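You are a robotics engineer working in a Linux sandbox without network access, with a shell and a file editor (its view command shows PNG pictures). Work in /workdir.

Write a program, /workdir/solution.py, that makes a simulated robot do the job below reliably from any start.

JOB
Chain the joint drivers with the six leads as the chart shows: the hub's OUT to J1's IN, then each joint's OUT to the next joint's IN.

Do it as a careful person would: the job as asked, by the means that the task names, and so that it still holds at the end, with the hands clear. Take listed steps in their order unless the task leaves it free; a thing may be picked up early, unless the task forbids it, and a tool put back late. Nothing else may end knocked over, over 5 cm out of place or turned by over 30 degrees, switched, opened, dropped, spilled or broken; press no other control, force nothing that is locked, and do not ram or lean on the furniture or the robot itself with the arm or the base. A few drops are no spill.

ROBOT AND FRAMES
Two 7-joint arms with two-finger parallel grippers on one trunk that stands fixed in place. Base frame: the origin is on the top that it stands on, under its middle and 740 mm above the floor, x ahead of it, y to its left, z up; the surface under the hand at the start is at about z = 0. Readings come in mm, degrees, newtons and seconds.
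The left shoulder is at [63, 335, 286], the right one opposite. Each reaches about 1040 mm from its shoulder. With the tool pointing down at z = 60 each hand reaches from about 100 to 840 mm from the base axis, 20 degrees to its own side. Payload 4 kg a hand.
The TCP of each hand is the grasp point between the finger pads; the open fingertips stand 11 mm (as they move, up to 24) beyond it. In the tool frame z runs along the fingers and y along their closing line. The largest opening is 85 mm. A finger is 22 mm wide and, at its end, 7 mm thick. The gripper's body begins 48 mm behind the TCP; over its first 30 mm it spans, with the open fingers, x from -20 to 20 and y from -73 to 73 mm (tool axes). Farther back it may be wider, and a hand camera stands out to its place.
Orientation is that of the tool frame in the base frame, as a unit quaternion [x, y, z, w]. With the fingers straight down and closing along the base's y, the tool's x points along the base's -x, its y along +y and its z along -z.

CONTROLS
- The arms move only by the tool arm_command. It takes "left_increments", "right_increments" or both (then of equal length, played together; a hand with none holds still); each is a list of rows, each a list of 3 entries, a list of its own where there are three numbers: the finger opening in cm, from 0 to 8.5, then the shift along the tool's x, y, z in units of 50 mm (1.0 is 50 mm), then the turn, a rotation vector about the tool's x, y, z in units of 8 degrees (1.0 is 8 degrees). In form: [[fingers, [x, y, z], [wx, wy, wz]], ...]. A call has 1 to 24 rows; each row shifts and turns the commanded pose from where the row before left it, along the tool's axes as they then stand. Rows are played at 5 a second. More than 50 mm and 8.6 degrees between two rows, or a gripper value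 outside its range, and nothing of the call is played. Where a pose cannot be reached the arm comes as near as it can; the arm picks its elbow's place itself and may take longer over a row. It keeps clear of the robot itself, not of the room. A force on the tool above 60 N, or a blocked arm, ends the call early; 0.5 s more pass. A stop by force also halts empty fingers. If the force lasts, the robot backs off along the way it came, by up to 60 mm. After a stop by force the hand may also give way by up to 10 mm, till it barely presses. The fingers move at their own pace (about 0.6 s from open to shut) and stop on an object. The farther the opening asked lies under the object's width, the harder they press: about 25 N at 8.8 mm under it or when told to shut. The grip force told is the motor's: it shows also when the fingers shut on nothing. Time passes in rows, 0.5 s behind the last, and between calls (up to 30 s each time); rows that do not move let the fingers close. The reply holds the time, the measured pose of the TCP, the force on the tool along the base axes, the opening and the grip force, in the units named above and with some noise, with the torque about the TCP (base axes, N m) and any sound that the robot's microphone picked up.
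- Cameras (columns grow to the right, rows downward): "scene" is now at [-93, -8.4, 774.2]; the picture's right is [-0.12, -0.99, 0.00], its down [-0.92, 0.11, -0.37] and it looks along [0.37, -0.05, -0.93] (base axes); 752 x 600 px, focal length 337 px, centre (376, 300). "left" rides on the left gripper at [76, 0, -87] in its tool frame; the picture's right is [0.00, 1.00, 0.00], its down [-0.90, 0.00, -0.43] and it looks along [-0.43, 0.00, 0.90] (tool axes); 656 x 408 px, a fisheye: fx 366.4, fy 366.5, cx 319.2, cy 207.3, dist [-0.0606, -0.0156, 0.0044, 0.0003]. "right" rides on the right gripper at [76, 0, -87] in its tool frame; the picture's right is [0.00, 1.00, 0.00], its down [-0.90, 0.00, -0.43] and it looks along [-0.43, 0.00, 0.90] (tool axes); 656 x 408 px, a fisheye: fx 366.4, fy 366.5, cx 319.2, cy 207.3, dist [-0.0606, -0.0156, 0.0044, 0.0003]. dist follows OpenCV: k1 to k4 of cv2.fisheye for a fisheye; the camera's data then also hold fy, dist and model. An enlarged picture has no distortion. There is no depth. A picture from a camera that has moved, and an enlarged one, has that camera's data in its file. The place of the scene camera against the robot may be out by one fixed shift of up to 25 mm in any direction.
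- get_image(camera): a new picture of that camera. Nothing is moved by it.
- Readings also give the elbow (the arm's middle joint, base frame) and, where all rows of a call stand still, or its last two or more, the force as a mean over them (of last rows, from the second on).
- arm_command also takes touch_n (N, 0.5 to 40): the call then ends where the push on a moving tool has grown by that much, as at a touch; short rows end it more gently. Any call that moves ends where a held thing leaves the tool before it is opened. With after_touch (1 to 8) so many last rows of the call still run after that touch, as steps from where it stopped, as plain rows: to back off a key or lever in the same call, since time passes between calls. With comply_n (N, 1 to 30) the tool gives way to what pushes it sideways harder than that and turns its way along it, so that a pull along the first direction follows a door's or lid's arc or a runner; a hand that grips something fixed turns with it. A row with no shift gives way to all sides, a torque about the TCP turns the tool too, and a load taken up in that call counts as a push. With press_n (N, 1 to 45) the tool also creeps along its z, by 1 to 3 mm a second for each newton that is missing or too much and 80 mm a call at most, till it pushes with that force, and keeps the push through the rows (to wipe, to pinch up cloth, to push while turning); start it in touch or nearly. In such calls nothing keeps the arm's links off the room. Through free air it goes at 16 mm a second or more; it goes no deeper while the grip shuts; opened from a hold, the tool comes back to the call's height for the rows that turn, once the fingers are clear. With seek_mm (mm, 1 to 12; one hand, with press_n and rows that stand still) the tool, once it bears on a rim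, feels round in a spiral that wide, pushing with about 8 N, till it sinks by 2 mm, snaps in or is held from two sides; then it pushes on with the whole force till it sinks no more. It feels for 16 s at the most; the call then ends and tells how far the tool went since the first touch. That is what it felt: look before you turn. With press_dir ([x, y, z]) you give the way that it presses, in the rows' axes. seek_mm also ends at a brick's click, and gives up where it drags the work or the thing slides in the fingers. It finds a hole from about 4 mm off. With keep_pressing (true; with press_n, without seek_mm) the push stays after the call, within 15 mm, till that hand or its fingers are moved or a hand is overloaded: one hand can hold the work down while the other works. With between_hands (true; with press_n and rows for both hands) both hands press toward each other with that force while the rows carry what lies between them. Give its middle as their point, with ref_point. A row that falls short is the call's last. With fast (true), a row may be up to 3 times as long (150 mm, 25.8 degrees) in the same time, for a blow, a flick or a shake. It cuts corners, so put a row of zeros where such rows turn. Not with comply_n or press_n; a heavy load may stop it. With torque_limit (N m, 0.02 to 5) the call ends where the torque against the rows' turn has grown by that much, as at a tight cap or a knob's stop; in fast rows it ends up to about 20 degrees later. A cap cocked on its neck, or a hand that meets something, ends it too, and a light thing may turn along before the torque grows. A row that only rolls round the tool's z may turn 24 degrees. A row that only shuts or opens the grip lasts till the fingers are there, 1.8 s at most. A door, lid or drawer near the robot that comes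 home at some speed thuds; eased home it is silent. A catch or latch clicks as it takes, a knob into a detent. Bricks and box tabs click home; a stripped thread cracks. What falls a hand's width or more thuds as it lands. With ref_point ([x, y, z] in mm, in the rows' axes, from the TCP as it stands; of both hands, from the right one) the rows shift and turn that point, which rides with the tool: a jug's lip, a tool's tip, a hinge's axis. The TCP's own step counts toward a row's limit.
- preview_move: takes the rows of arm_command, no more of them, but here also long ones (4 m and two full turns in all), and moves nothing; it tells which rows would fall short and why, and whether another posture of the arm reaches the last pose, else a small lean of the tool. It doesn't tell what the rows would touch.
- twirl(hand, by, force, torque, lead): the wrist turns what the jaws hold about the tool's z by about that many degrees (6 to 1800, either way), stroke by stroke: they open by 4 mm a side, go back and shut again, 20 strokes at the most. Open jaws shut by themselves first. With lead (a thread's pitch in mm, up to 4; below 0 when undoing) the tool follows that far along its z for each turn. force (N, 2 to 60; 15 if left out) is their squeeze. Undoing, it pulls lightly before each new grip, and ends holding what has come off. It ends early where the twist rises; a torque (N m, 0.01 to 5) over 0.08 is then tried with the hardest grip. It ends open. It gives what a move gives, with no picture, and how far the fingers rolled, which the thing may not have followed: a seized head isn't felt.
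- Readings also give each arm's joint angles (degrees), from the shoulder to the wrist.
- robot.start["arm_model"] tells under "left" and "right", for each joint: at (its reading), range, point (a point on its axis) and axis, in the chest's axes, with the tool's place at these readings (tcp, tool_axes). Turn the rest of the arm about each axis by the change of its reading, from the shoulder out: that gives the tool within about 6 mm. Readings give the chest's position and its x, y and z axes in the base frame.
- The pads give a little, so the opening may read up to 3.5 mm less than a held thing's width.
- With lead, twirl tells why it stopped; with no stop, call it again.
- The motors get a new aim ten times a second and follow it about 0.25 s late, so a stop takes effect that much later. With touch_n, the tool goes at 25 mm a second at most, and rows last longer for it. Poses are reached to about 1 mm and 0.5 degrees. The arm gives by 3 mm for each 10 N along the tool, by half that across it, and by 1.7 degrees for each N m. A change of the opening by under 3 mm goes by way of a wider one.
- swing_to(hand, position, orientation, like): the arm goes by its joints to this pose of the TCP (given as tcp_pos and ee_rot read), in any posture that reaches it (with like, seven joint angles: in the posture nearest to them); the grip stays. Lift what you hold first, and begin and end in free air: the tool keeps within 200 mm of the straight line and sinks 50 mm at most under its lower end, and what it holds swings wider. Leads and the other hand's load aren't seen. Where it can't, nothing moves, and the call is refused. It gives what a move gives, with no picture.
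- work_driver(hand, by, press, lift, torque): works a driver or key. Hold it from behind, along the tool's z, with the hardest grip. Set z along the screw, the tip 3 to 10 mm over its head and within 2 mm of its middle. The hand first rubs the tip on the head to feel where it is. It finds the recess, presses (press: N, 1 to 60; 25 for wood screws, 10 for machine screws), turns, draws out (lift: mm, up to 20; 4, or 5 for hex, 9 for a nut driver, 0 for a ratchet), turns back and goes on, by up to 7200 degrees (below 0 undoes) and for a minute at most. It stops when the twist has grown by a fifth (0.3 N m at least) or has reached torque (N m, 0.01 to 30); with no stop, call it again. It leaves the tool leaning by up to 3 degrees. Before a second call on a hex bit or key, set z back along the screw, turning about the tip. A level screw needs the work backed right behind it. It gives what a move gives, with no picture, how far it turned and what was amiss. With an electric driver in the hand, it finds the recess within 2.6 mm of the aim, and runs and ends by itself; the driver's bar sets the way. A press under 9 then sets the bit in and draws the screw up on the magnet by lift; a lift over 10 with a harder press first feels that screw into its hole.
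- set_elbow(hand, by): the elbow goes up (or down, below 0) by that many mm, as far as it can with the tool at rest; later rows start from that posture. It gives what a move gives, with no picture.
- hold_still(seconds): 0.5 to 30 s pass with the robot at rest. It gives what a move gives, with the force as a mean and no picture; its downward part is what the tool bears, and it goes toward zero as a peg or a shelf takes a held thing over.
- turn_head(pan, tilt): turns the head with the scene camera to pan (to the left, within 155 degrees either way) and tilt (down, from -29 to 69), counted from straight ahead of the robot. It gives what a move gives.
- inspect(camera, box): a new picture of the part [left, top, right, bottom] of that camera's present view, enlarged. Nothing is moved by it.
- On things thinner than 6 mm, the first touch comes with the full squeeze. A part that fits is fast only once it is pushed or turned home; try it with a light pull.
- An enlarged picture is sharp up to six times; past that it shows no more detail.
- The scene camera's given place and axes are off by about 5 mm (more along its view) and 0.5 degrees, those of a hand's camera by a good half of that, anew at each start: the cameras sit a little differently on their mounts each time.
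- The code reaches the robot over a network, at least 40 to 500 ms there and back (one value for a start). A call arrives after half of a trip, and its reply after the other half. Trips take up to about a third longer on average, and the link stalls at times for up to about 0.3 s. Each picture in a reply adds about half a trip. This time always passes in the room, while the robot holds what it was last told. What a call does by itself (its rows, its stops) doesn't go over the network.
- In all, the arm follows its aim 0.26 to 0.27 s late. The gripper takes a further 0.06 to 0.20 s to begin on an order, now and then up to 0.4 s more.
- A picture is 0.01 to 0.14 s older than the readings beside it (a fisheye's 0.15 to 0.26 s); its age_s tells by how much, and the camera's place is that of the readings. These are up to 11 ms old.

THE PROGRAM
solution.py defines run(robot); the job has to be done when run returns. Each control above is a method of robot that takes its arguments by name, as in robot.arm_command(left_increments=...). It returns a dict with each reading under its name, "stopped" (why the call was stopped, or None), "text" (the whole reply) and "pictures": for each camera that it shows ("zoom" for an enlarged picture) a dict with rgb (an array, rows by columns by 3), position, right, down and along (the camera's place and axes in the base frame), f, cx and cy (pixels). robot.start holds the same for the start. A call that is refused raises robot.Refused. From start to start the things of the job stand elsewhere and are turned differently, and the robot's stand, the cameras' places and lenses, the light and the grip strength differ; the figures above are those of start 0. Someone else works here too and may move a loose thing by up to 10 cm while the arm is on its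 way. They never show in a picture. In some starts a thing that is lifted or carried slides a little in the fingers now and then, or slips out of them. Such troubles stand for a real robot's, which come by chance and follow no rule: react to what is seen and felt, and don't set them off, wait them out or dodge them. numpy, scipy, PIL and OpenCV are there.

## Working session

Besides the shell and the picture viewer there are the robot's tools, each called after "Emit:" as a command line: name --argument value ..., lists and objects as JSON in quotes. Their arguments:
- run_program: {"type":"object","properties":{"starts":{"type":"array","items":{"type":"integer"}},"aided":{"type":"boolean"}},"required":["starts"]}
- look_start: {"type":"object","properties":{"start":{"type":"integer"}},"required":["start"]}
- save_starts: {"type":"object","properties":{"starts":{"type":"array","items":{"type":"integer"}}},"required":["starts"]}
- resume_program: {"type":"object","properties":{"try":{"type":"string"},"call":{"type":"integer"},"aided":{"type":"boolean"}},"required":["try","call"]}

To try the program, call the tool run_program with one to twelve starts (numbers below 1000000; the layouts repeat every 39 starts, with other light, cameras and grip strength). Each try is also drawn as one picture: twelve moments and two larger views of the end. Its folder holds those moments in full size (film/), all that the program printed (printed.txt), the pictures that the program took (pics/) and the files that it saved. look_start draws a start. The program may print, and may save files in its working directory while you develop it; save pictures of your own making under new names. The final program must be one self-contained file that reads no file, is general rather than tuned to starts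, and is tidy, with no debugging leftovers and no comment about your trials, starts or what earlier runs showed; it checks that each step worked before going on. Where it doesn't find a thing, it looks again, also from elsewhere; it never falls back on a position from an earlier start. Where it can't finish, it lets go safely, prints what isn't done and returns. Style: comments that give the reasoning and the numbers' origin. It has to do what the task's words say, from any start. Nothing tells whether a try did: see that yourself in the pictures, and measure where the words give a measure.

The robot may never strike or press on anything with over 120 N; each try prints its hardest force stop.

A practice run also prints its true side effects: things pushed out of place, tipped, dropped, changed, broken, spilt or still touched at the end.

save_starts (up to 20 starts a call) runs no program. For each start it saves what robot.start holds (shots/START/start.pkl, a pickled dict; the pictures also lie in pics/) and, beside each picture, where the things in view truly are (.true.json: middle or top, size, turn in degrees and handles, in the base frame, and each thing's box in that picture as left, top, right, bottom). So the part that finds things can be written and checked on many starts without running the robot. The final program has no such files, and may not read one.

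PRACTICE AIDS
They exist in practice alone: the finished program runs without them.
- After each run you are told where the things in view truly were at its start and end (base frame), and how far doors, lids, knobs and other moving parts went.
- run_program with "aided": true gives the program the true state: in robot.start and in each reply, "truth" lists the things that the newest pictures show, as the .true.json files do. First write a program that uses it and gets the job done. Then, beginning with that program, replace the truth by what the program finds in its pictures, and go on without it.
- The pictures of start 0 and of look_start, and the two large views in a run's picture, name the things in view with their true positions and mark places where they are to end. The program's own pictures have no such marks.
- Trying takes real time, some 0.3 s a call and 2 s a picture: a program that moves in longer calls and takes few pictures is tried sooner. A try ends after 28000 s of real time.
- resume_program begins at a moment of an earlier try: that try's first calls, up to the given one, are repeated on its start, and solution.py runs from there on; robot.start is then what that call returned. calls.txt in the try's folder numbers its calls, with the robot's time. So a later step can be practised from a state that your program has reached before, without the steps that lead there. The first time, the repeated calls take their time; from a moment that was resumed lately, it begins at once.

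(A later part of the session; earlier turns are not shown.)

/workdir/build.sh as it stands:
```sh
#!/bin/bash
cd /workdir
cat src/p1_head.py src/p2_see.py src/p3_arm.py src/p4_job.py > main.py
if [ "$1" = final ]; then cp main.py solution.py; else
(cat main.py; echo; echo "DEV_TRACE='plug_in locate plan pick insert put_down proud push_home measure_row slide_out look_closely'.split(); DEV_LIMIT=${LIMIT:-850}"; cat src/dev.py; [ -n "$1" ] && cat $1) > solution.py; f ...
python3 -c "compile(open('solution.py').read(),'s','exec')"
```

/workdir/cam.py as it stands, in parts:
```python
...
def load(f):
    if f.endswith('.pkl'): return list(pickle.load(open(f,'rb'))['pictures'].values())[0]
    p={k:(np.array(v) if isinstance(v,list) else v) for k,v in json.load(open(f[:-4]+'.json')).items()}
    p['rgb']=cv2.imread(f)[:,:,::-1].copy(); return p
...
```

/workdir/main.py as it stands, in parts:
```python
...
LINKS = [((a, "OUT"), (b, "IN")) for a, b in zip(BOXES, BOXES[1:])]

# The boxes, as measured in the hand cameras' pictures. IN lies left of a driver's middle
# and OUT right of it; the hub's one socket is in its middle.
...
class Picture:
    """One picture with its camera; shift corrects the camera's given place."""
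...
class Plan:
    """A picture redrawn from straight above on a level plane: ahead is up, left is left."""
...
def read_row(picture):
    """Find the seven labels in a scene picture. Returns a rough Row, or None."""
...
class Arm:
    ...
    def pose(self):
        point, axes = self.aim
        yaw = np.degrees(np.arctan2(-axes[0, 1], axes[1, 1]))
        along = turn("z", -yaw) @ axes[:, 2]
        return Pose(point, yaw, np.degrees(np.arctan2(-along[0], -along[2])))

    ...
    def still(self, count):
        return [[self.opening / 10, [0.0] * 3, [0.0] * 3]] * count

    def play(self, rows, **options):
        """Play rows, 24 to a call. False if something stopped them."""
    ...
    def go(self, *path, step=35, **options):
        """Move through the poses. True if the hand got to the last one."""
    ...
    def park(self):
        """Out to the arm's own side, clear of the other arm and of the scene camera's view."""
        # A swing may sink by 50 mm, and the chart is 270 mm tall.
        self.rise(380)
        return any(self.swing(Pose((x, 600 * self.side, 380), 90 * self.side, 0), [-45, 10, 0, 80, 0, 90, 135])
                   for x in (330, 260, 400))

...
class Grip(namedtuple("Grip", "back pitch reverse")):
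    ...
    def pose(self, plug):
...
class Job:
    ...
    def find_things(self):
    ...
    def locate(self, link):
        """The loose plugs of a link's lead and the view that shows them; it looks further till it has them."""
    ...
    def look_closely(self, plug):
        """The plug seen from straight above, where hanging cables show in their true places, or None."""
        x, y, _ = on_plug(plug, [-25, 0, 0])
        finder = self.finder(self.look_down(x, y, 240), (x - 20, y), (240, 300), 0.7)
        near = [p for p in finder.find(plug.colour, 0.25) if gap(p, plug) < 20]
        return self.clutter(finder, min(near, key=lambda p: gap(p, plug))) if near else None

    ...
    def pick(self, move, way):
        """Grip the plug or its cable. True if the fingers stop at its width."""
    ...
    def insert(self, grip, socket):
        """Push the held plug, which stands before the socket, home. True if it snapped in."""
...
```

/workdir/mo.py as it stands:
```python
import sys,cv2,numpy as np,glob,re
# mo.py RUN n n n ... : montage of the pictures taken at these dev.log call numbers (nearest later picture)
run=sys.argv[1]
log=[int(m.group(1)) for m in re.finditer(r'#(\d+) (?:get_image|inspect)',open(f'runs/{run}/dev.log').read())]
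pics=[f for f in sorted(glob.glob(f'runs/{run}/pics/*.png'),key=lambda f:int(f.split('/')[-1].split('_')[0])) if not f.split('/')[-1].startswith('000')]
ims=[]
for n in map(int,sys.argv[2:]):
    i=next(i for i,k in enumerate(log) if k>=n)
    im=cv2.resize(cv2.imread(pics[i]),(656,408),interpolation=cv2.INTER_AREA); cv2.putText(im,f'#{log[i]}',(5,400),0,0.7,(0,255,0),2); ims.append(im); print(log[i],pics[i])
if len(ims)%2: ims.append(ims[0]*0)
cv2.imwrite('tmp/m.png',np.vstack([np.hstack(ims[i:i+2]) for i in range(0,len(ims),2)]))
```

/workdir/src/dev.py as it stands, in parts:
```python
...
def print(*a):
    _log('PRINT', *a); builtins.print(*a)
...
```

View /workdir/tmp/m1.png

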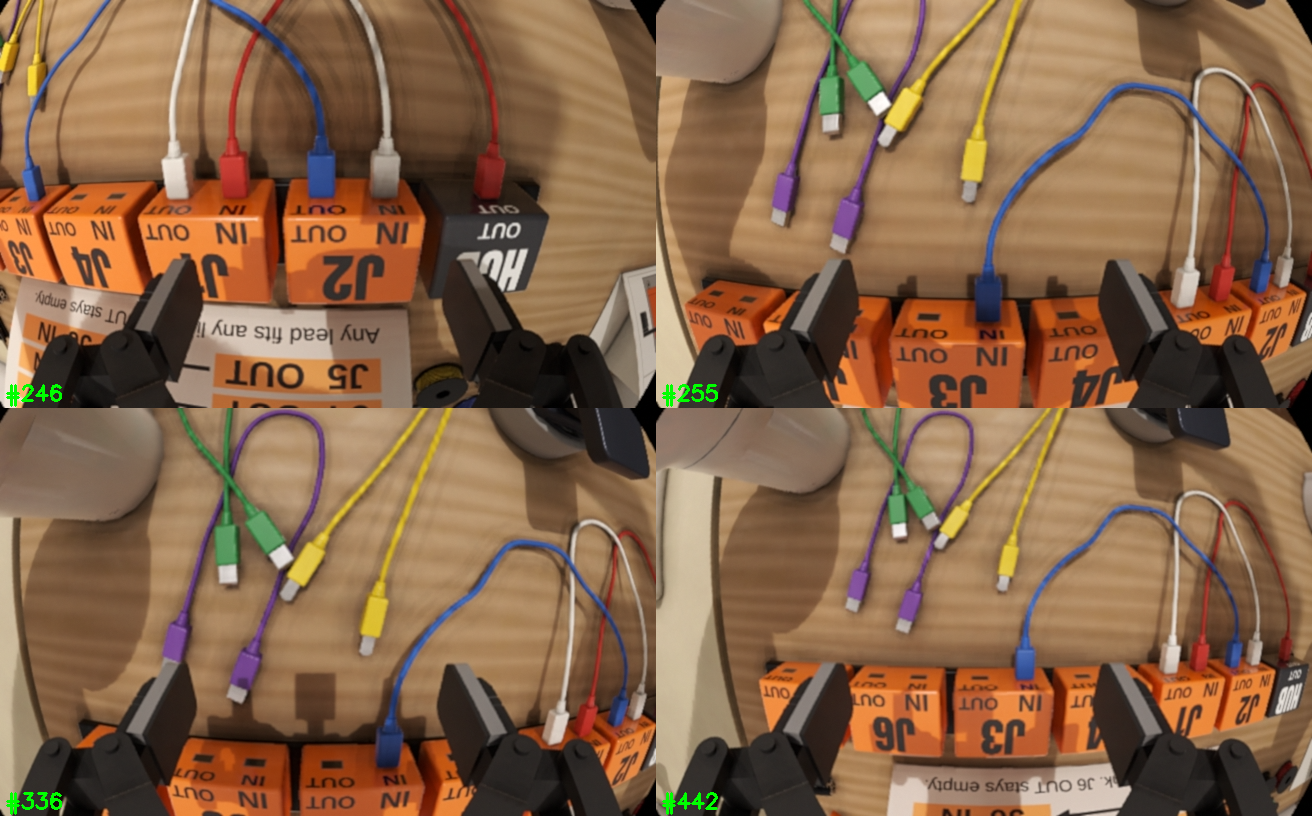

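View /workdir/tmp/m.png

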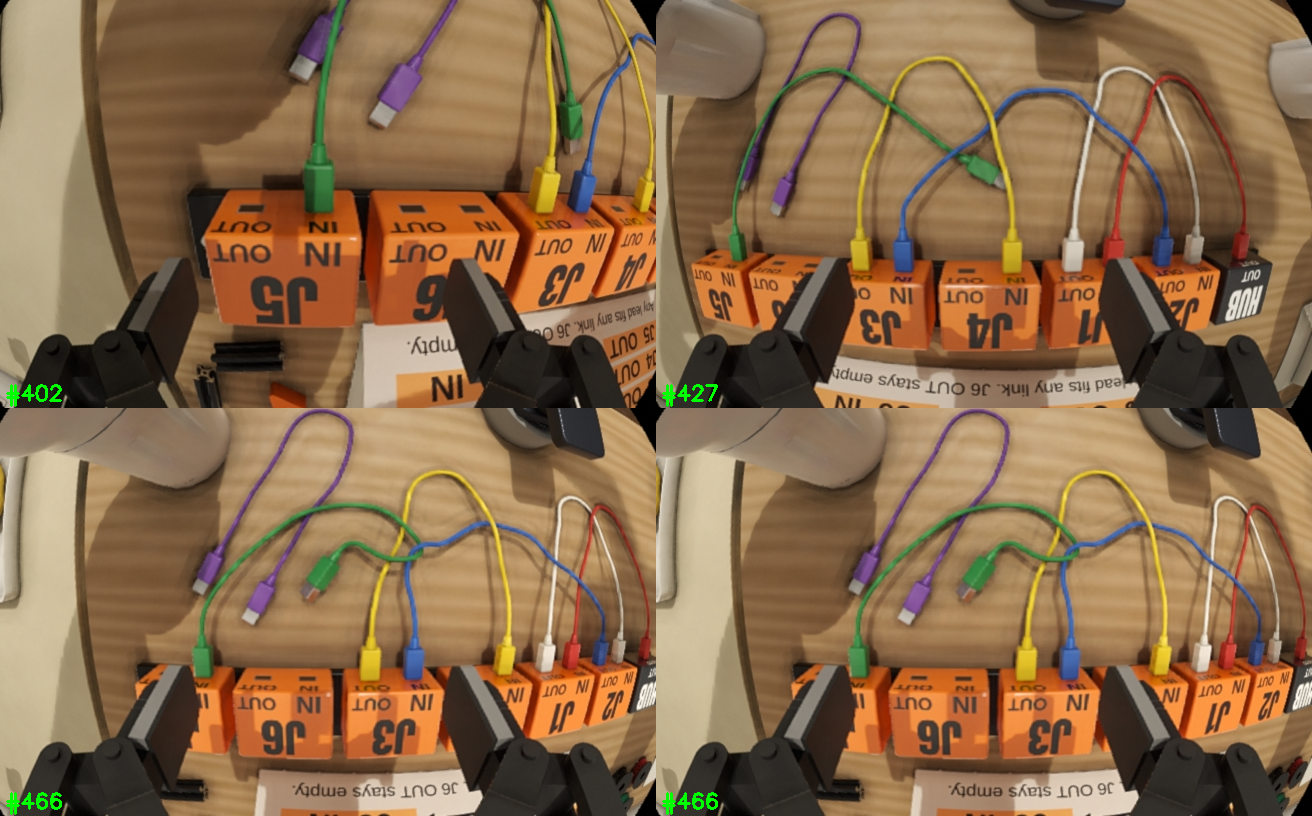

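```bash
cd /workdir && ls shots | tr '\n' ' '; ls shots/0 shots/0/pics; python3 - <<'E'
import json
d=json.load(open('shots/31/pics/000_scene.true.json'))
print(str(d)[:1500])
E
```

```text
0 1 10 11 12 13 14 15 16 17 18 19 2 20 21 22 23 24 25 26 27 28 29 3 30 31 32 33 34 35 36 37 38 4 5 6 7 8 9 shots/0:
pics
start.pkl

shots/0/pics:
000_left.json
000_left.png
000_left.true.json
000_right.json
000_right.png
000_right.true.json
000_scene.json
000_scene.png
000_scene.true.json
{'time_s': 0.0, 'things': [{'name': 'red lead', 'centre': [92.0, 151.0, 4.0], 'corners': [[23.0, 141.0, 2.0], [35.0, 110.0, 2.0], [177.0, 165.0, 8.0], [162.0, 198.0, 7.0]], 'top_z': 8.0, 'box': [255, 330, 309, 404]}, {'name': 'red plug', 'centre': [184.0, 204.0, 7.0], 'size': [15.0, 13.0, 48.0], 'yaw': -75.0, 'tilt': 90, 'foot_top_z': [0.0, 13.0], 'box': [245, 320, 258, 342]}, {'name': 'red plug', 'centre': [197.0, 174.0, 7.0], 'size': [15.0, 13.0, 48.0], 'yaw': -64.0, 'tilt': 88, 'foot_top_z': [0.0, 14.0], 'box': [257, 312, 272, 331]}, {'name': 'white lead', 'centre': [100.0, 121.0, 5.0], 'corners': [[33.0, 125.0, 8.0], [166.0, 69.0, 7.0], [189.0, 112.0, 7.0], [47.0, 162.0, 7.0]], 'top_z': 8.0, 'box': [276, 320, 318, 399]}, {'name': 'white plug', 'centre': [209.0, 104.0, 7.0], 'size': [15.0, 13.0, 48.0], 'yaw': -112.0, 'tilt': 90, 'foot_top_z': [0.0, 13.0], 'box': [293, 299, 304, 321]}, {'name': 'white plug', 'centre': [186.0, 61.0, 7.0], 'size': [15.0, 13.0, 48.0], 'yaw': -110.0, 'tilt': 90, 'foot_top_z': [0.0, 13.0], 'box': [315, 305, 325, 328]}, {'name': 'blue lead', 'centre': [97.0, -28.0, 3.0], 'corners': [[30.0, -17.0, 2.0], [34.0, -58.0, 2.0], [183.0, -43.0, 7.0], [176.0, 9.0, 7.0]], 'top_z': 7.0, 'box': [345, 309, 393, 382]}, {'name': 'blue plug', 'centre': [198.0, 12.0, 7.0], 'size': [15.0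, 13.0, 48.0], 'yaw': -82.0, 'tilt': 90, 'foot_top_z': [0.0, 13.0], 'box': [337, 296, 348, 317]}, {'name': 'blue plug', 'centre': [205.0, -40.0, 7.0], 'size': [15.0, 13.0, 48.0], '
```

```bash
cd /workdir && cat > tmp/lay.py <<'E'
import sys,pickle,numpy as np,cv2
sys.path.insert(0,'.')
from main import *
ims=[]
for s in range(39):
    st=pickle.load(open(f'shots/{s}/start.pkl','rb'))
    pic=Picture(st['pictures']['scene'])
    row=read_row(pic)
    if row is None: print(s,'none'); mid=np.array([268,-60,0])
    else: mid=row.middle
    plan=Plan(pic,(130,mid[1],5),(330,820),2.1)
    im=plan.rgb.astype(np.uint8)[:,:,::-1].copy()
    cv2.putText(im,f'{s} {mid[0]:.0f},{mid[1]:.0f}',(3,14),0,0.5,(0,0,0),2);cv2.putText(im,f'{s} {mid[0]:.0f},{mid[1]:.0f}',(3,14),0,0.5,(0,255,0),1)
    ims.append(im)
ims.append(ims[0]*0)
cv2.imwrite('tmp/m.png',np.vstack([np.hstack(ims[i:i+4]) for i in range(0,40,4)]))
E
./build.sh && python3 tmp/lay.py
```

```text
(no output)
```

View /workdir/tmp/m.png

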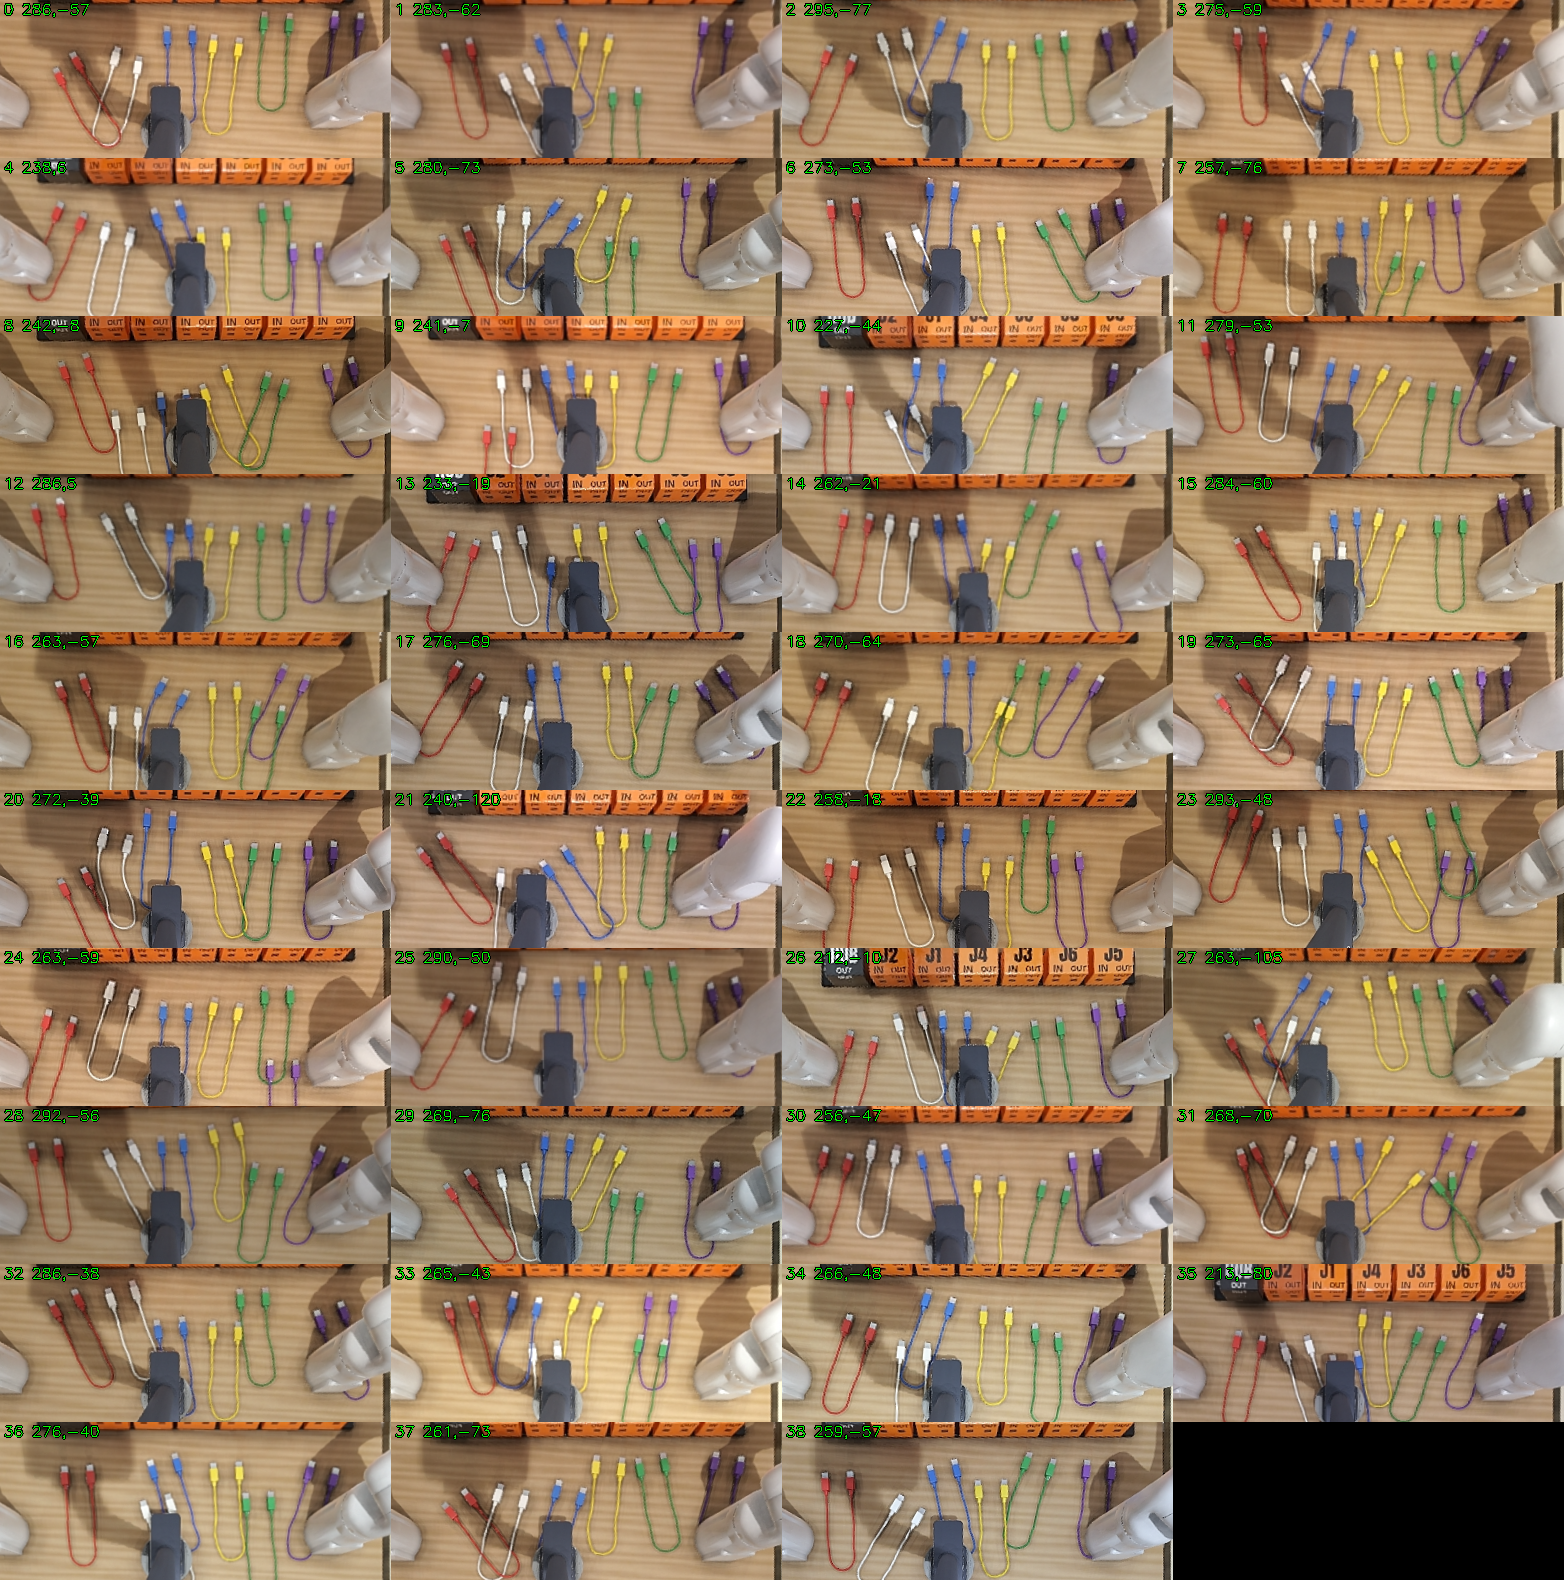

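```bash
cd /workdir && cat > tmp/x_dangle.py <<'E'

def _work(self):
    for arm in self.arms[::-1]:
        arm.park()
    self.find_things()
    link = LINKS[0]; self.leads[link] = 'red'
    plugs, survey = self.locate(link)
    plug = max(plugs, key=lambda p: p.y)
    clutter = self.look_closely(plug)
    move, way = self.plan([(clutter, link[0], 0.0)])
    self.pick(move, way)
    arm, grip = move.arm, move.grip
    def show(tag):
        r = self.robot.get_image(camera='scene')
        builtins.print(tag, [(t['centre'], t.get('yaw'), t.get('tilt'), t.get('corners')) for t in r['truth'] if t['name'].startswith('red')] if isinstance(r['truth'], list) else r['truth'])
    show('held')
    for z in (72, 140, 220, 300):
        arm.go(grip.pose(clutter.plug._replace(z=z)), step=15); arm.play(arm.still(5)); show(z)
    p = clutter.plug._replace(x=240, y=180, heading=0)
    for z in (300, 220, 140, 72, 40):
        arm.go(grip.pose(p._replace(z=z)), step=15); arm.play(arm.still(5)); show(z)
    arm.go(grip.pose(p._replace(z=8)), step=5)
Job.work = _work
E
./build.sh tmp/x_dangle.py
```

```text
(no output)
```

Emit:
run_program --starts '[3]' --aided true

```text
start 3: the program ran to its end; ended at 126 s after 67 calls; force stops 0; side effects: none; picture: runs/015_start3/film.png
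truly, at the start (base frame, mm): red lead middle [98.0, 182.0, 3.0]; red plug middle [202.0, 214.0, 7.0], turned -87.0 degrees; red plug middle [205.0, 162.0, 7.0], turned -87.0 degrees; white lead middle [28.0, 38.0, 3.0]; white plug middle [109.0, 110.0, 7.0], turned -62.0 degrees; white plug middle [133.0, 64.0, 7.0], turned -62.0 degrees; blue lead middle [117.0, 33.0, 8.0]; blue plug middle [224.0, 26.0, 7.0], turned -108.0 degrees; blue plug middle [208.0, -23.0, 7.0], turned -108.0 degrees; yellow lead middle [57.0, -111.0, 3.0]; yellow plug middle [158.0, -71.0, 7.0], turned -83.0 degrees; yellow plug middle [165.0, -123.0, 7.0], turned -83.0 degrees; green lead middle [53.0, -230.0, 4.0]; green plug middle [159.0, -194.0, 7.0], turned -81.0 degrees; green plug middle [157.0, -243.0, 7.0], turned -82.0 degrees; purple lead middle [107.0, -267.0, 3.0]
truly, at the end (base frame, mm): red lead middle [130.0, 158.0, 3.0]; red plug middle [231.0, 180.0, 7.0], turned -93.0 degrees; red plug middle [240.0, 134.0, 7.0], turned -93.0 degrees; white lead middle [28.0, 38.0, 3.0]; white plug middle [109.0, 110.0, 7.0], turned -62.0 degrees; white plug middle [133.0, 64.0, 7.0], turned -62.0 degrees; blue lead middle [117.0, 33.0, 8.0]; blue plug middle [224.0, 26.0, 7.0], turned -108.0 degrees; blue plug middle [208.0, -23.0, 7.0], turned -108.0 degrees; yellow lead middle [57.0, -111.0, 3.0]; yellow plug middle [158.0, -71.0, 7.0], turned -83.0 degrees; yellow plug middle [165.0, -123.0, 7.0], turned -83.0 degrees; green lead middle [53.0, -230.0, 4.0]; green plug middle [159.0, -194.0, 7.0], turned -81.0 degrees; green plug middle [157.0, -243.0, 7.0], turned -82.0 degrees; purple lead middle [107.0, -267.0, 3.0]
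held [([98.0, 182.0, 3.0], None, None, [[30.0, 195.0, 2.0], [30.0, 161.0, 2.0], [183.0, 161.0, 7.0], [180.0, 212.0, 7.0]]), ([202.0, 213.0, 7.0], -87.0, 90, None), ([205.0, 162.0, 7.0], -87.0, 90, None)]
72 [([101.0, 190.0, 23.0], None, None, [[37.0, 178.0, 2.0], [183.0, 161.0, 7.0], [179.0, 212.0, 72.0], [37.0, 211.0, 10.0]]), ([201.0, 213.0, 72.0], -87.0, 90, None), ([205.0, 162.0, 7.0], -87.0, 90, None)]
140 [([106.0, 200.0, 61.0], None, None, [[45.0, 212.0, 34.0], [183.0, 154.0, 8.0], [179.0, 211.0, 140.0], [45.0, 226.0, 56.0]]), ([201.0, 212.0, 140.0], -87.0, 90, None), ([204.0, 150.0, 8.0], -124.0, 90, None)]
220 [([116.0, 203.0, 113.0], None, None, [[64.0, 221.0, 93.0], [186.0, 156.0, 17.0], [179.0, 212.0, 220.0], [67.0, 229.0, 117.0]]), ([201.0, 213.0, 220.0], -87.0, 90, None), ([207.0, 150.0, 11.0], 166.0, 75, None)]
300 [([138.0, 200.0, 168.0], None, None, [[101.0, 221.0, 158.0], [197.0, 156.0, 36.0], [197.0, 156.0, 36.0], [102.0, 224.0, 174.0]]), ([201.0, 213.0, 299.0], -87.0, 90, None), ([212.0, 151.0, 20.0], 154.0, 47, None)]
300 [([151.0, 182.0, 175.0], None, None, [[111.0, 203.0, 159.0], [198.0, 150.0, 38.0], [208.0, 179.0, 299.0], [111.0, 207.0, 175.0]]), ([230.0, 179.0, 299.0], -90.0, 90, None), ([213.0, 147.0, 22.0], 147.0, 41, None)]
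220 [([129.0, 186.0, 123.0], None, None, [[73.0, 205.0, 110.0], [184.0, 153.0, 19.0], [208.0, 179.0, 219.0], [76.0, 213.0, 129.0]]), ([230.0, 179.0, 219.0], -90.0, 90, None), ([204.0, 149.0, 12.0], 170.0, 72, None)]
140 [([120.0, 185.0, 72.0], None, None, [[55.0, 199.0, 58.0], [181.0, 149.0, 7.0], [209.0, 180.0, 140.0], [59.0, 213.0, 79.0]]), ([231.0, 180.0, 140.0], -90.0, 90, None), ([203.0, 147.0, 8.0], -127.0, 90, None)]
72 [([133.0, 165.0, 22.0], None, None, [[67.0, 156.0, 2.0], [218.0, 135.0, 7.0], [208.0, 180.0, 72.0], [71.0, 189.0, 11.0]]), ([230.0, 180.0, 71.0], -90.0, 90, None), ([240.0, 134.0, 7.0], -93.0, 90, None)]
40 [([131.0, 161.0, 11.0], None, None, [[63.0, 178.0, 4.0], [65.0, 145.0, 2.0], [218.0, 135.0, 7.0], [208.0, 179.0, 40.0]]), ([231.0, 179.0, 40.0], -90.0, 90, None), ([240.0, 134.0, 7.0], -93.0, 90, None)]
Not plugged: HUB OUT, J1 IN, J1 OUT, J2 IN, J2 OUT, J3 IN, J3 OUT, J4 IN, J4 OUT, J5 IN, J5 OUT, J6 IN
seated 0 pops 0 t 125 miss 0
```

```bash
cd /workdir && ls runs/014_start31/film | head -14; ls runs/014_start31/pics | grep -v json | head -12; python3 - <<'E'
import cv2,glob,numpy as np
fs=sorted(glob.glob('runs/014_start31/pics/*zoom.png'))[:1]
ims=[cv2.resize(cv2.imread(f),(700,460),interpolation=cv2.INTER_AREA) for f in fs+['runs/014_start31/end.png']]
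cv2.imwrite('tmp/m.png',np.hstack(ims))
E
```

```text
00_0s.png
01_33s.png
02_59s.png
03_95s.png
04_134s.png
05_169s.png
06_238s.png
07_297s.png
08_409s.png
09_562s.png
10_628s.png
11_733s.png
000_left.png
000_right.png
000_scene.png
009_scene.png
010_zoom.png
015_right.png
016_zoom.png
020_right.png
024_right.png
028_right.png
032_right.png
037_right.png
```

View /workdir/tmp/m.png

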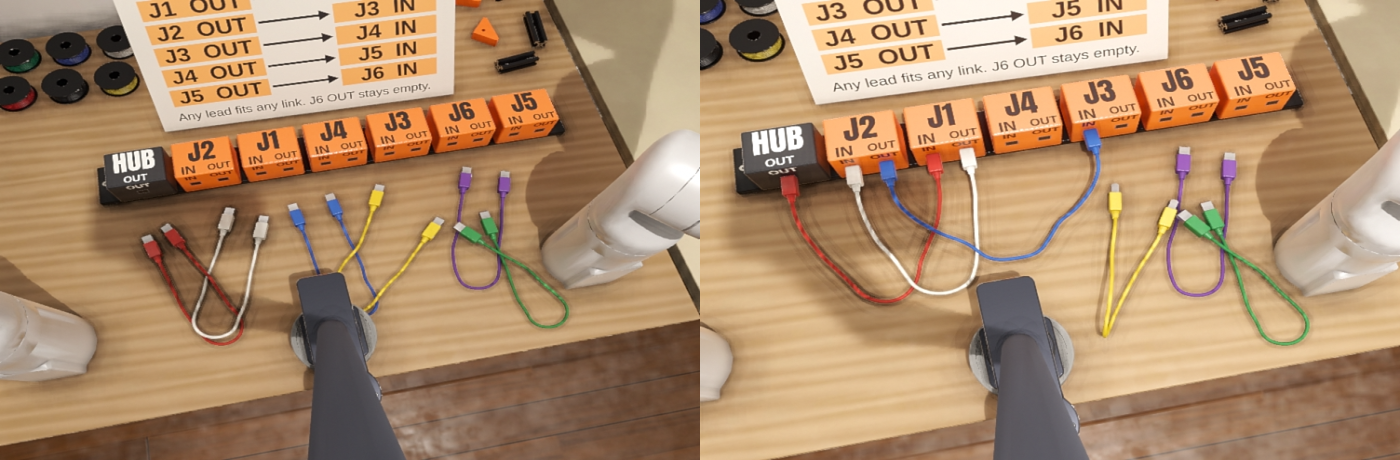

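```bash
cd /workdir && sed -n 862,1080p runs/014_start21/dev.log | sed -e 's/ q \[[^]]*\]//' | cut -c1-210 | awk '/preview/{c++; if(c>6 && c%25) next} {print}' | head -70; grep -B1 "< pick False" runs/014_start18/dev.log | grep -o "w [0-9.]*"
```

```text
> plug_in [[J4 OUT] [J5 IN]]
> locate [[J4 OUT] [J5 IN]]
   #564 preview l every row is in reach
   #565 t803 arm_c l  [ 161.1 -248.2  213.5] F [ 0.  -0.5 -0.1] w 85.4  
   #566 t804 arm_c l  [ 161.3 -249.3  213.8] F [-0.1 -0.2  0.4] w 85.4  
   #567 t805 arm_c l  [ 162.9 -251.8  216.6] F [-0.2  0.2 -0.1] w 85.4  
   #568 get_image {'camera': 'left'}
< locate [[gre(172.3,-288.4,7,h-38.5,s0.94)] _]
> plan [[C:gre(172.3,-288.4,7,h-38.5,s0.94) [J5 IN] 0.0]]
   #569 preview l left hand would fall short: row 1, 2, 3, 4, 5, 6, 7, 8 (row 1: the arm would meet the other arm; short by 56.0 mm and 60.0 degrees; another posture of the arm reaches the last pose)
   #570 preview l left hand would fall short: row 4, 5, 6, 7, 8 (row 4: the arm would meet the robot's body; short by 23.0 mm and 0.0 degrees; another posture of the arm reaches the last pose)
   #571 preview l left hand would fall short: row 1, 2, 3, 4, 5, 6, 7, 8 (row 1: the arm would meet the other arm; short by 58.0 mm and 63.0 degrees; another posture of the arm reaches the last pose)
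   #572 preview l left hand would fall short: row 4, 5, 6, 7 (row 4: the arm would meet the robot's body; short by 6.0 mm and 0.0 degrees; another posture of the arm reaches the last pose)
   #573 preview l left hand would fall short: row 1, 2, 3 (row 1: the arm would meet the other arm; short by 81.0 mm and 25.0 degrees; no clear posture reaches the last pose from here; it does with the tool tur
   #592 preview l left hand would fall short: row 3, 4, 5 (row 3: the arm would meet the robot's body; short by 35.0 mm and 0.0 degrees; no clear posture reaches the last pose from here)
   #617 preview l left hand would fall short: row 1, 2, 3 (row 1: the arm would meet the other arm; short by 100.0 mm and 22.0 degrees; no clear posture reaches the last pose from here; it does with the tool tu
< plan [M(18.8 left gre(172.3,-288.4,7,h-38.5,s0.94) ('J5', 'IN') G(135, 0, False) False) [P(240.0,-170.0,170.0,y-0,p15) P(240.0,-170.0,170.0,y-35,p0)]]
> look_closely gre(172.3,-288.4,7,h-38.5,s0.94)
   #642 t815 arm_c l  [ 205.7 -275.   136. ] F [ 0.2 -0.3  0.4] w 85.4  
   #643 t816 arm_c l  [ 205.7 -274.8  136.2] F [-0.6 -0.1  0.6] w 85.4  
   #644 t817 arm_c l  [ 202.8 -272.1  137.1] F [ 0.1 -0.1 -0.2] w 85.4  
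   #645 get_image {'camera': 'left'}
< look_closely C:gre(172.2,-287.5,7,h-37.8,s0.93)
> plan [[C:gre(172.2,-287.5,7,h-37.8,s0.93) [J5 IN] 0.0]]
   #646 preview l left hand would fall short: row 2, 3, 4, 5, 6, 7, 8 (row 2: the arm would meet the robot's body; short by 21.0 mm and 47.0 degrees; another posture of the arm reaches the last pose)
   #671 preview l left hand would fall short: row 3, 4, 5 (row 3: the arm would meet the robot's body; short by 36.0 mm and 0.0 degrees; no clear posture reaches the last pose from here)
   #696 preview l left hand would fall short: row 1, 2, 3 (row 1: the arm would meet the other arm; short by 94.0 mm and 24.0 degrees; no clear posture reaches the last pose from here; it does with the tool tur
< plan [M(18.8 left gre(172.2,-287.5,7,h-37.8,s0.93) ('J5', 'IN') G(115, -10, False) False) [P(240.0,-170.0,170.0,y-0,p15) P(240.0,-170.0,170.0,y-33,p-10)]]
> pick M(18.8 left gre(172.2,-287.5,7,h-37.8,s0.93) ('J5', 'IN') G(115, -10, False) False) [P(240.0,-170.0,170.0,y-0,p15) P(240.0,-170.0,170.0,y-33,p-10)]
   #720 t831 arm_c l  [  65.  -208.8   86. ] F [-0.4  0.6  0.2] w 22.3  
   #721 t832 arm_c l  [  65.5 -208.8   86.4] F [ 0.1 -0.1  0.1] w 22.3  
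   #722 t833 arm_c l  [  68.3 -211.    86.1] F [ 1.  -0.5 -0.1] w 22.3  
   #723 t836 arm_c l {'touch_n': 6} [  76.9 -217.6   27.4] F [-0.7 -0.3  0.7] w 22.3  
   #724 t838 arm_c l  [  76.9 -217.5   28.6] F [-0.4  0.5 -0.8] w 0.0  
< pick False
   #725 t840 arm_c l  [  76.8 -217.5   28.5] F [ 0.2 -0.3 -0.2] w 21.8  
   #726 t843 arm_c l {'touch_n': 5} [  69.1 -211.3   86. ] F [ 0.5  0.6 -1. ] w 21.8  
< plug_in None
> plug_in [[J4 OUT] [J5 IN]]
> locate [[J4 OUT] [J5 IN]]
   #727 t844 arm_c l  [  68.9 -211.7  110.4] F [0.1 0.3 0.4] w 21.8  
   #729 preview l every row is in reach
   #730 t848 arm_c l  [ 183.2 -243.3  221.8] F [ 0.1 -0.1  0.2] w 85.1  
   #731 t849 arm_c l  [ 183.4 -243.2  222.3] F [ 0.4 -0.5  0.3] w 85.1  
   #732 t850 arm_c l  [ 181.7 -240.6  221.4] F [-0.5 -0.5  0. ] w 85.1  
PRINT Stopped: dev time limit
   #734 t852 arm_c l  [ 181.8 -240.6  221.6] F [ 0.3 -0.2 -0.7] w 22.0  
   #735 t856 arm_c l {'touch_n': 5} [ 197.6 -241.3  278.8] F [0.3 0.5 0.5] w 22.0  
   #736 t857 arm_c l  [ 195.9 -238.   380.3] F [ 0.9 -0.1 -1.1] w 22.0  
   #737 t858 arm_c l  [ 195.9 -238.1  380. ] F [ 0.1  0.3 -0.3] w 22.0  
   #738 t859 arm_c l  [ 197.1 -242.5  380.6] F [ 0.2 -0.1  0. ] w 22.0  
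   #739 t862 swing l  [443.7  86.2 372.7] F [0.1 0.8 0.3] w 22.0 stopped (left hand): the force on the tool passed its limit at 60 N (the readings are from after the stop); the commanded pose is now the measure
   #740 t863 swing l  [451.2 100.7 372.8] F [-0.8 -0.2 -0.1] w 22.0 stopped (left hand): the arm was blocked; the commanded pose is now the measured one the left forearm leant on something, up to 22 N / stops s
   #741 t864 swing l  [459.4 119.1 372.3] F [-0.3 -0.5 -0.3] w 22.0 stopped (left hand): the arm was blocked; the commanded pose is now the measured one the left forearm leant on something, up to 37 N / stops s
PRINT Not plugged: J5 IN, J5 OUT, J6 IN
ROW Row([ 216.1 -110.4    0. ],0.06) [array([0.9, 1.1, 0.6]), array([ 0.8, -2.7,  0.5])]
w 19.3
w 19.7
w 19.4
```

```bash
cd /workdir && grep -E "^   #(56[5-7]|73[6-9]|74[01]) " runs/014_start21/dev.log | cut -c1-420; grep -h swing runs/014_start25/dev.log | cut -c1-150; grep -c leant runs/014*/dev.log; ls runs/014_start21/film
```

```text
   #565 t803 arm_c l  [ 161.1 -248.2  213.5] F [ 0.  -0.5 -0.1] w 85.4 q [ 54  54 -51  56  24  84  88]  
   #566 t804 arm_c l  [ 161.3 -249.3  213.8] F [-0.1 -0.2  0.4] w 85.4 q [ 54  54 -51  56  24  84  88]  
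   #567 t805 arm_c l  [ 162.9 -251.8  216.6] F [-0.2  0.2 -0.1] w 85.4 q [ 54  54 -50  54  24  85  88]  
   #736 t857 arm_c l  [ 195.9 -238.   380.3] F [ 0.9 -0.1 -1.1] w 22.0 q [ 62  52 -48  19  24 116  96]  
   #737 t858 arm_c l  [ 195.9 -238.1  380. ] F [ 0.1  0.3 -0.3] w 22.0 q [ 62  52 -48  19  24 116  96]  
   #738 t859 arm_c l  [ 197.1 -242.5  380.6] F [ 0.2 -0.1  0. ] w 22.0 q [ 64  54 -47  15  24 118  96]  
   #739 t862 swing l  [443.7  86.2 372.7] F [0.1 0.8 0.3] w 22.0 q [ 12  32 -18  57 -10 106 109] stopped (left hand): the force on the tool passed its limit at 60 N (the readings are from after the stop); the commanded pose is now the measured one the left forearm leant on something, up to 34 N / stops so far: 1, the hardest at 60 N / stopped (left hand): the force on the tool passed its limit at 60 N (the readings a
   #740 t863 swing l  [451.2 100.7 372.8] F [-0.8 -0.2 -0.1] w 22.0 q [ 10  31 -18  58 -10 105 109] stopped (left hand): the arm was blocked; the commanded pose is now the measured one the left forearm leant on something, up to 22 N / stops so far: 2, the hardest at 60 N / stopped (left hand): the arm was blocked; the commanded pose is now the measured one
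   #741 t864 swing l  [459.4 119.1 372.3] F [-0.3 -0.5 -0.3] w 22.0 q [  8  30 -17  59  -9 104 110] stopped (left hand): the arm was blocked; the commanded pose is now the measured one the left forearm leant on something, up to 37 N / stops so far: 3, the hardest at 60 N / stopped (left hand): the arm was blocked; the commanded pose is now the measured one
   #4 t7 swing l  [329.6 600.4 380.1] F [-0.6 -1.1 -0.6] w 85.2 q [-46   9   0  83   0  88 135]  
   #8 t26 swing r  [ 330.2 -599.9  379.7] F [ 0.3 -0.5  0.5] w 85.1 q [-44   9   2  83   0  88 135]  
   #11 t32 swing r  [229.9  -0.5 339.9] F [ 0.8  0.2 -0.3] w 85.1 q [ 58   8  -5  91   1  80 116]  
   #449 t655 swing r  [ 329.8 -600.   380. ] F [-0.1 -0.3 -0.3] w 85.5 q [-46   9   0  83   0  88 135]  
   #450 t660 swing l  [229.8  -0.2 339.7] F [ 0.   0.  -0.4] w 85.2 q [ 58   9  -6  91   1  80 116]  
   #595 t865 swing l  [329.9 600.  379.7] F [-0.4  0.4 -0.5] w 21.7 q [-44   9   1  83   0  88 135]  
runs/014_start0/dev.log:0
runs/014_start1/dev.log:0
runs/014_start18/dev.log:0
runs/014_start21/dev.log:3
runs/014_start25/dev.log:0
runs/014_start31/dev.log:0
runs/014_start36/dev.log:0
runs/014_start9/dev.log:0
00_0s.png
01_39s.png
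02_72s.png
03_96s.png
04_141s.png
05_200s.png
06_282s.png
07_394s.png
08_559s.png
09_656s.png
10_769s.png
11_865s.png
```

View /workdir/runs/014_start21/film.png

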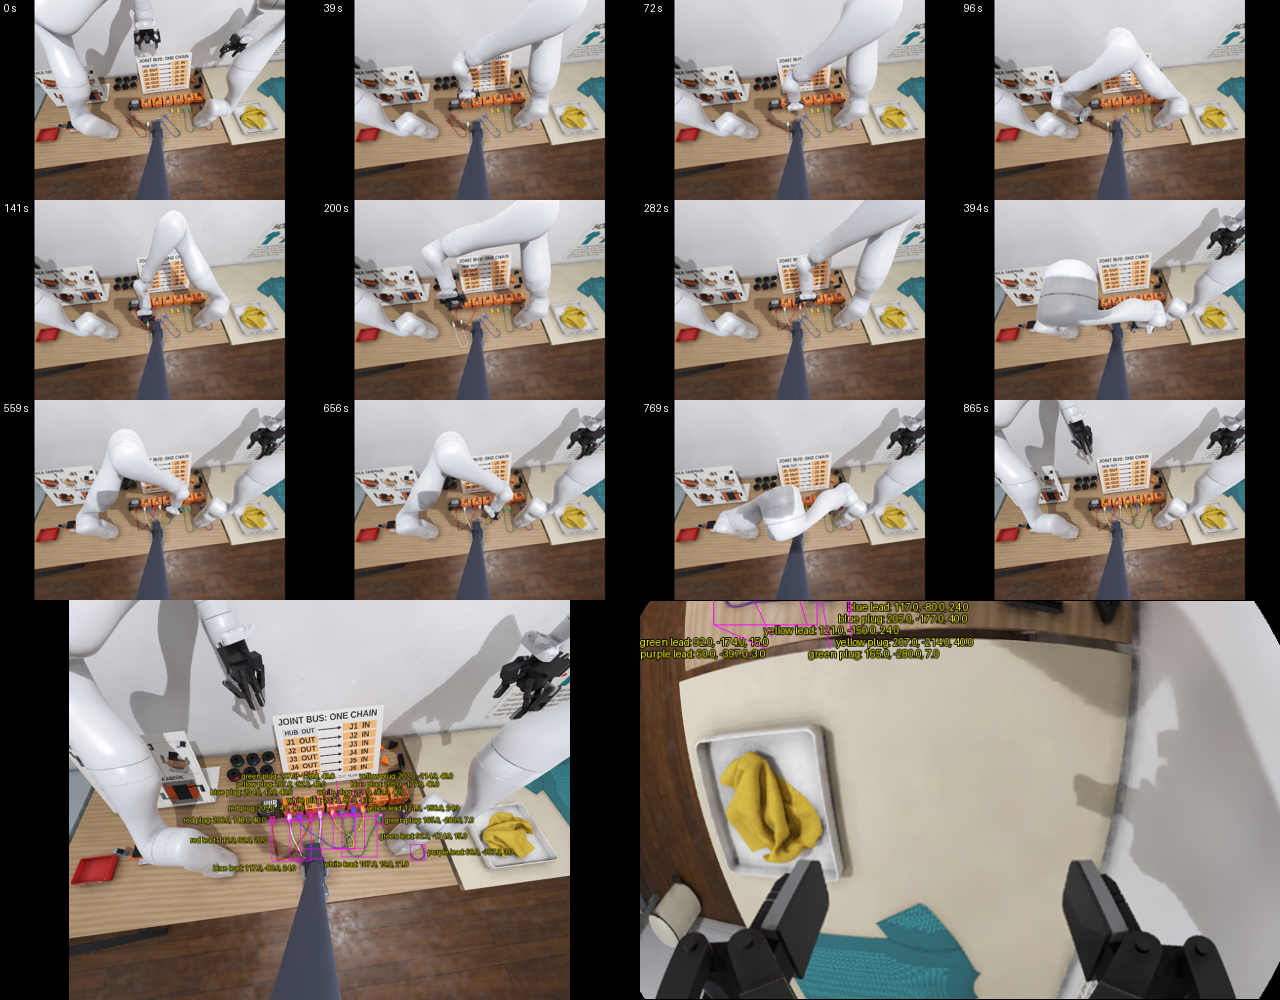

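```bash
cd /workdir && python3 - <<'E'
import pickle,numpy as np
from collections import Counter
c=Counter()
for s in range(39):
    st=pickle.load(open(f'shots/{s}/start.pkl','rb'))
    c[tuple((np.round(np.array(st['left_tcp_pos'])/10)*10).astype(int).tolist()),tuple((np.round(np.array(st['right_tcp_pos'])/10)*10).astype(int).tolist()),tuple(np.round(np.array(st['left_joint angles'])/10).astype(int).tolist())]+=1
for k,v in c.items(): print(v,k)
E
sed -n 185,215p runs/014_start25/dev.log | cut -c1-150 | sed -e 's/ q \[[^]]*\]//' | grep -E "#" | sed -n 2,14p; python3 mo.py 014_start25 126 165 
```

```text
1 ((540, 0, 290), (430, -410, 360), (3, 4, -2, 5, 1, 9, 14))
1 ((460, 40, 370), (380, -260, 340), (3, 3, -1, 6, 0, 9, 14))
1 ((460, 40, 370), (510, -480, 310), (3, 3, -1, 6, 0, 9, 14))
1 ((460, 50, 370), (360, -280, 360), (2, 3, -2, 6, 1, 9, 14))
1 ((400, 220, 370), (420, -190, 330), (-4, 2, -8, 9, 2, 9, 14))
1 ((460, 60, 370), (420, -350, 320), (2, 2, -2, 7, 1, 9, 14))
1 ((460, 10, 370), (500, -380, 320), (4, 3, 0, 6, 0, 9, 14))
1 ((370, 80, 360), (380, -260, 360), (2, 1, -2, 8, 1, 8, 14))
1 ((440, 150, 320), (410, -200, 260), (0, 2, -4, 8, 1, 8, 14))
1 ((410, 210, 310), (420, -190, 350), (-3, 2, -7, 9, 2, 8, 14))
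1 ((540, 50, 300), (450, -430, 360), (2, 4, -2, 6, 1, 9, 14))
1 ((540, 90, 300), (400, -370, 320), (1, 4, -3, 6, 2, 8, 14))
1 ((410, 220, 330), (420, -190, 330), (-1, 1, -3, 9, 0, 8, 16))
1 ((420, 190, 360), (440, -150, 320), (-1, 1, -4, 8, 1, 8, 15))
1 ((500, 220, 300), (430, -160, 360), (-2, 3, -6, 8, 3, 8, 14))
1 ((460, 10, 370), (440, -450, 280), (3, 3, -1, 6, 0, 9, 14))
1 ((450, 80, 270), (500, -410, 280), (1, 3, -3, 8, 1, 7, 14))
1 ((460, 60, 370), (440, -320, 280), (3, 2, -1, 6, 1, 9, 14))
1 ((460, 20, 360), (450, -300, 270), (3, 3, -1, 6, 0, 9, 14))
1 ((540, 90, 270), (460, -430, 300), (1, 4, -3, 7, 2, 8, 14))
1 ((540, 60, 300), (370, -270, 340), (2, 4, -3, 6, 2, 9, 14))
1 ((460, -10, 370), (430, -560, 280), (3, 3, -1, 5, 1, 10, 14))
1 ((420, 190, 320), (360, -100, 350), (-1, 1, -4, 9, 1, 8, 15))
1 ((440, 120, 270), (370, -270, 340), (1, 2, -3, 9, 1, 7, 14))
1 ((370, 80, 330), (450, -300, 270), (2, 1, -2, 9, 1, 8, 13))
1 ((460, 10, 370), (460, -440, 270), (3, 3, -1, 6, 1, 9, 14))
1 ((410, 200, 290), (430, -170, 320), (-1, 1, -3, 10, 1, 7, 15))
1 ((460, -20, 370), (390, -490, 370), (4, 3, -1, 5, 1, 10, 14))
1 ((460, 20, 370), (370, -270, 320), (3, 3, -1, 6, 0, 9, 14))
1 ((460, 20, 360), (390, -380, 330), (3, 3, -2, 6, 1, 9, 14))
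1 ((440, 120, 330), (450, -300, 310), (1, 2, -2, 8, 1, 8, 14))
1 ((450, 70, 370), (440, -320, 280), (2, 2, -2, 7, 1, 9, 14))
1 ((450, 80, 370), (370, -280, 350), (2, 2, -2, 7, 1, 9, 14))
1 ((440, 140, 350), (380, -260, 370), (0, 2, -3, 8, 1, 8, 15))
1 ((540, 40, 320), (510, -380, 290), (2, 4, -2, 5, 1, 9, 14))
1 ((460, 0, 370), (510, -440, 290), (4, 3, 0, 5, 0, 10, 14))
1 ((460, 10, 370), (420, -340, 290), (4, 3, 0, 6, 0, 10, 14))
1 ((540, 50, 320), (350, -300, 370), (2, 4, -2, 5, 1, 9, 14))
1 ((460, 70, 370), (450, -300, 280), (2, 2, -2, 7, 1, 9, 14))
   #130 get_image {'camera': 'right'}
   #131 preview r every row is in reach
   #132 t179 arm_c r  [239.9 131.2  85.7] F [ 0.3 -0.7 -0.4] w 21.7  
   #133 t180 arm_c r  [240.  131.1  85.6] F [-0.1 -0.1 -1. ] w 21.7  
   #134 t181 arm_c r  [238.9 134.3  87.9] F [-0.3  0.3 -0.9] w 21.7  
   #135 t184 arm_c r {'touch_n': 6} [237.6 134.2  28.5] F [-0.3  0.4 -0.5] w 21.7  
   #136 t185 arm_c r  [237.7 134.3  28.8] F [0.4 1.  0.1] w 21.7  
   #137 t186 arm_c r {'touch_n': 6} [239.6 134.1  28.5] F [ 0.  -0.3  0.2] w 21.7  
   #138 t188 arm_c r  [239.5 134.   28.4] F [-0.4 -0.1  0.5] w 15.0  
   #139 t190 arm_c r  [235.4 129.8  94.4] F [ 0.3 -0.3 -0.6] w 15.0  
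   #140 t191 arm_c r  [235.3 129.8  94.1] F [-0.3 -0.3 -0.4] w 15.0  
   #141 t192 arm_c r  [233.4 130.9  93.9] F [-0.3  0.  -0.5] w 15.0  
   #142 t194 arm_c r {'touch_n': 7} [232.4 130.   61.5] F [ 0.7  0.2 -0.5] w 15.0  
130 runs/014_start25/pics/154_right.png
165 runs/014_start25/pics/194_right.png
```

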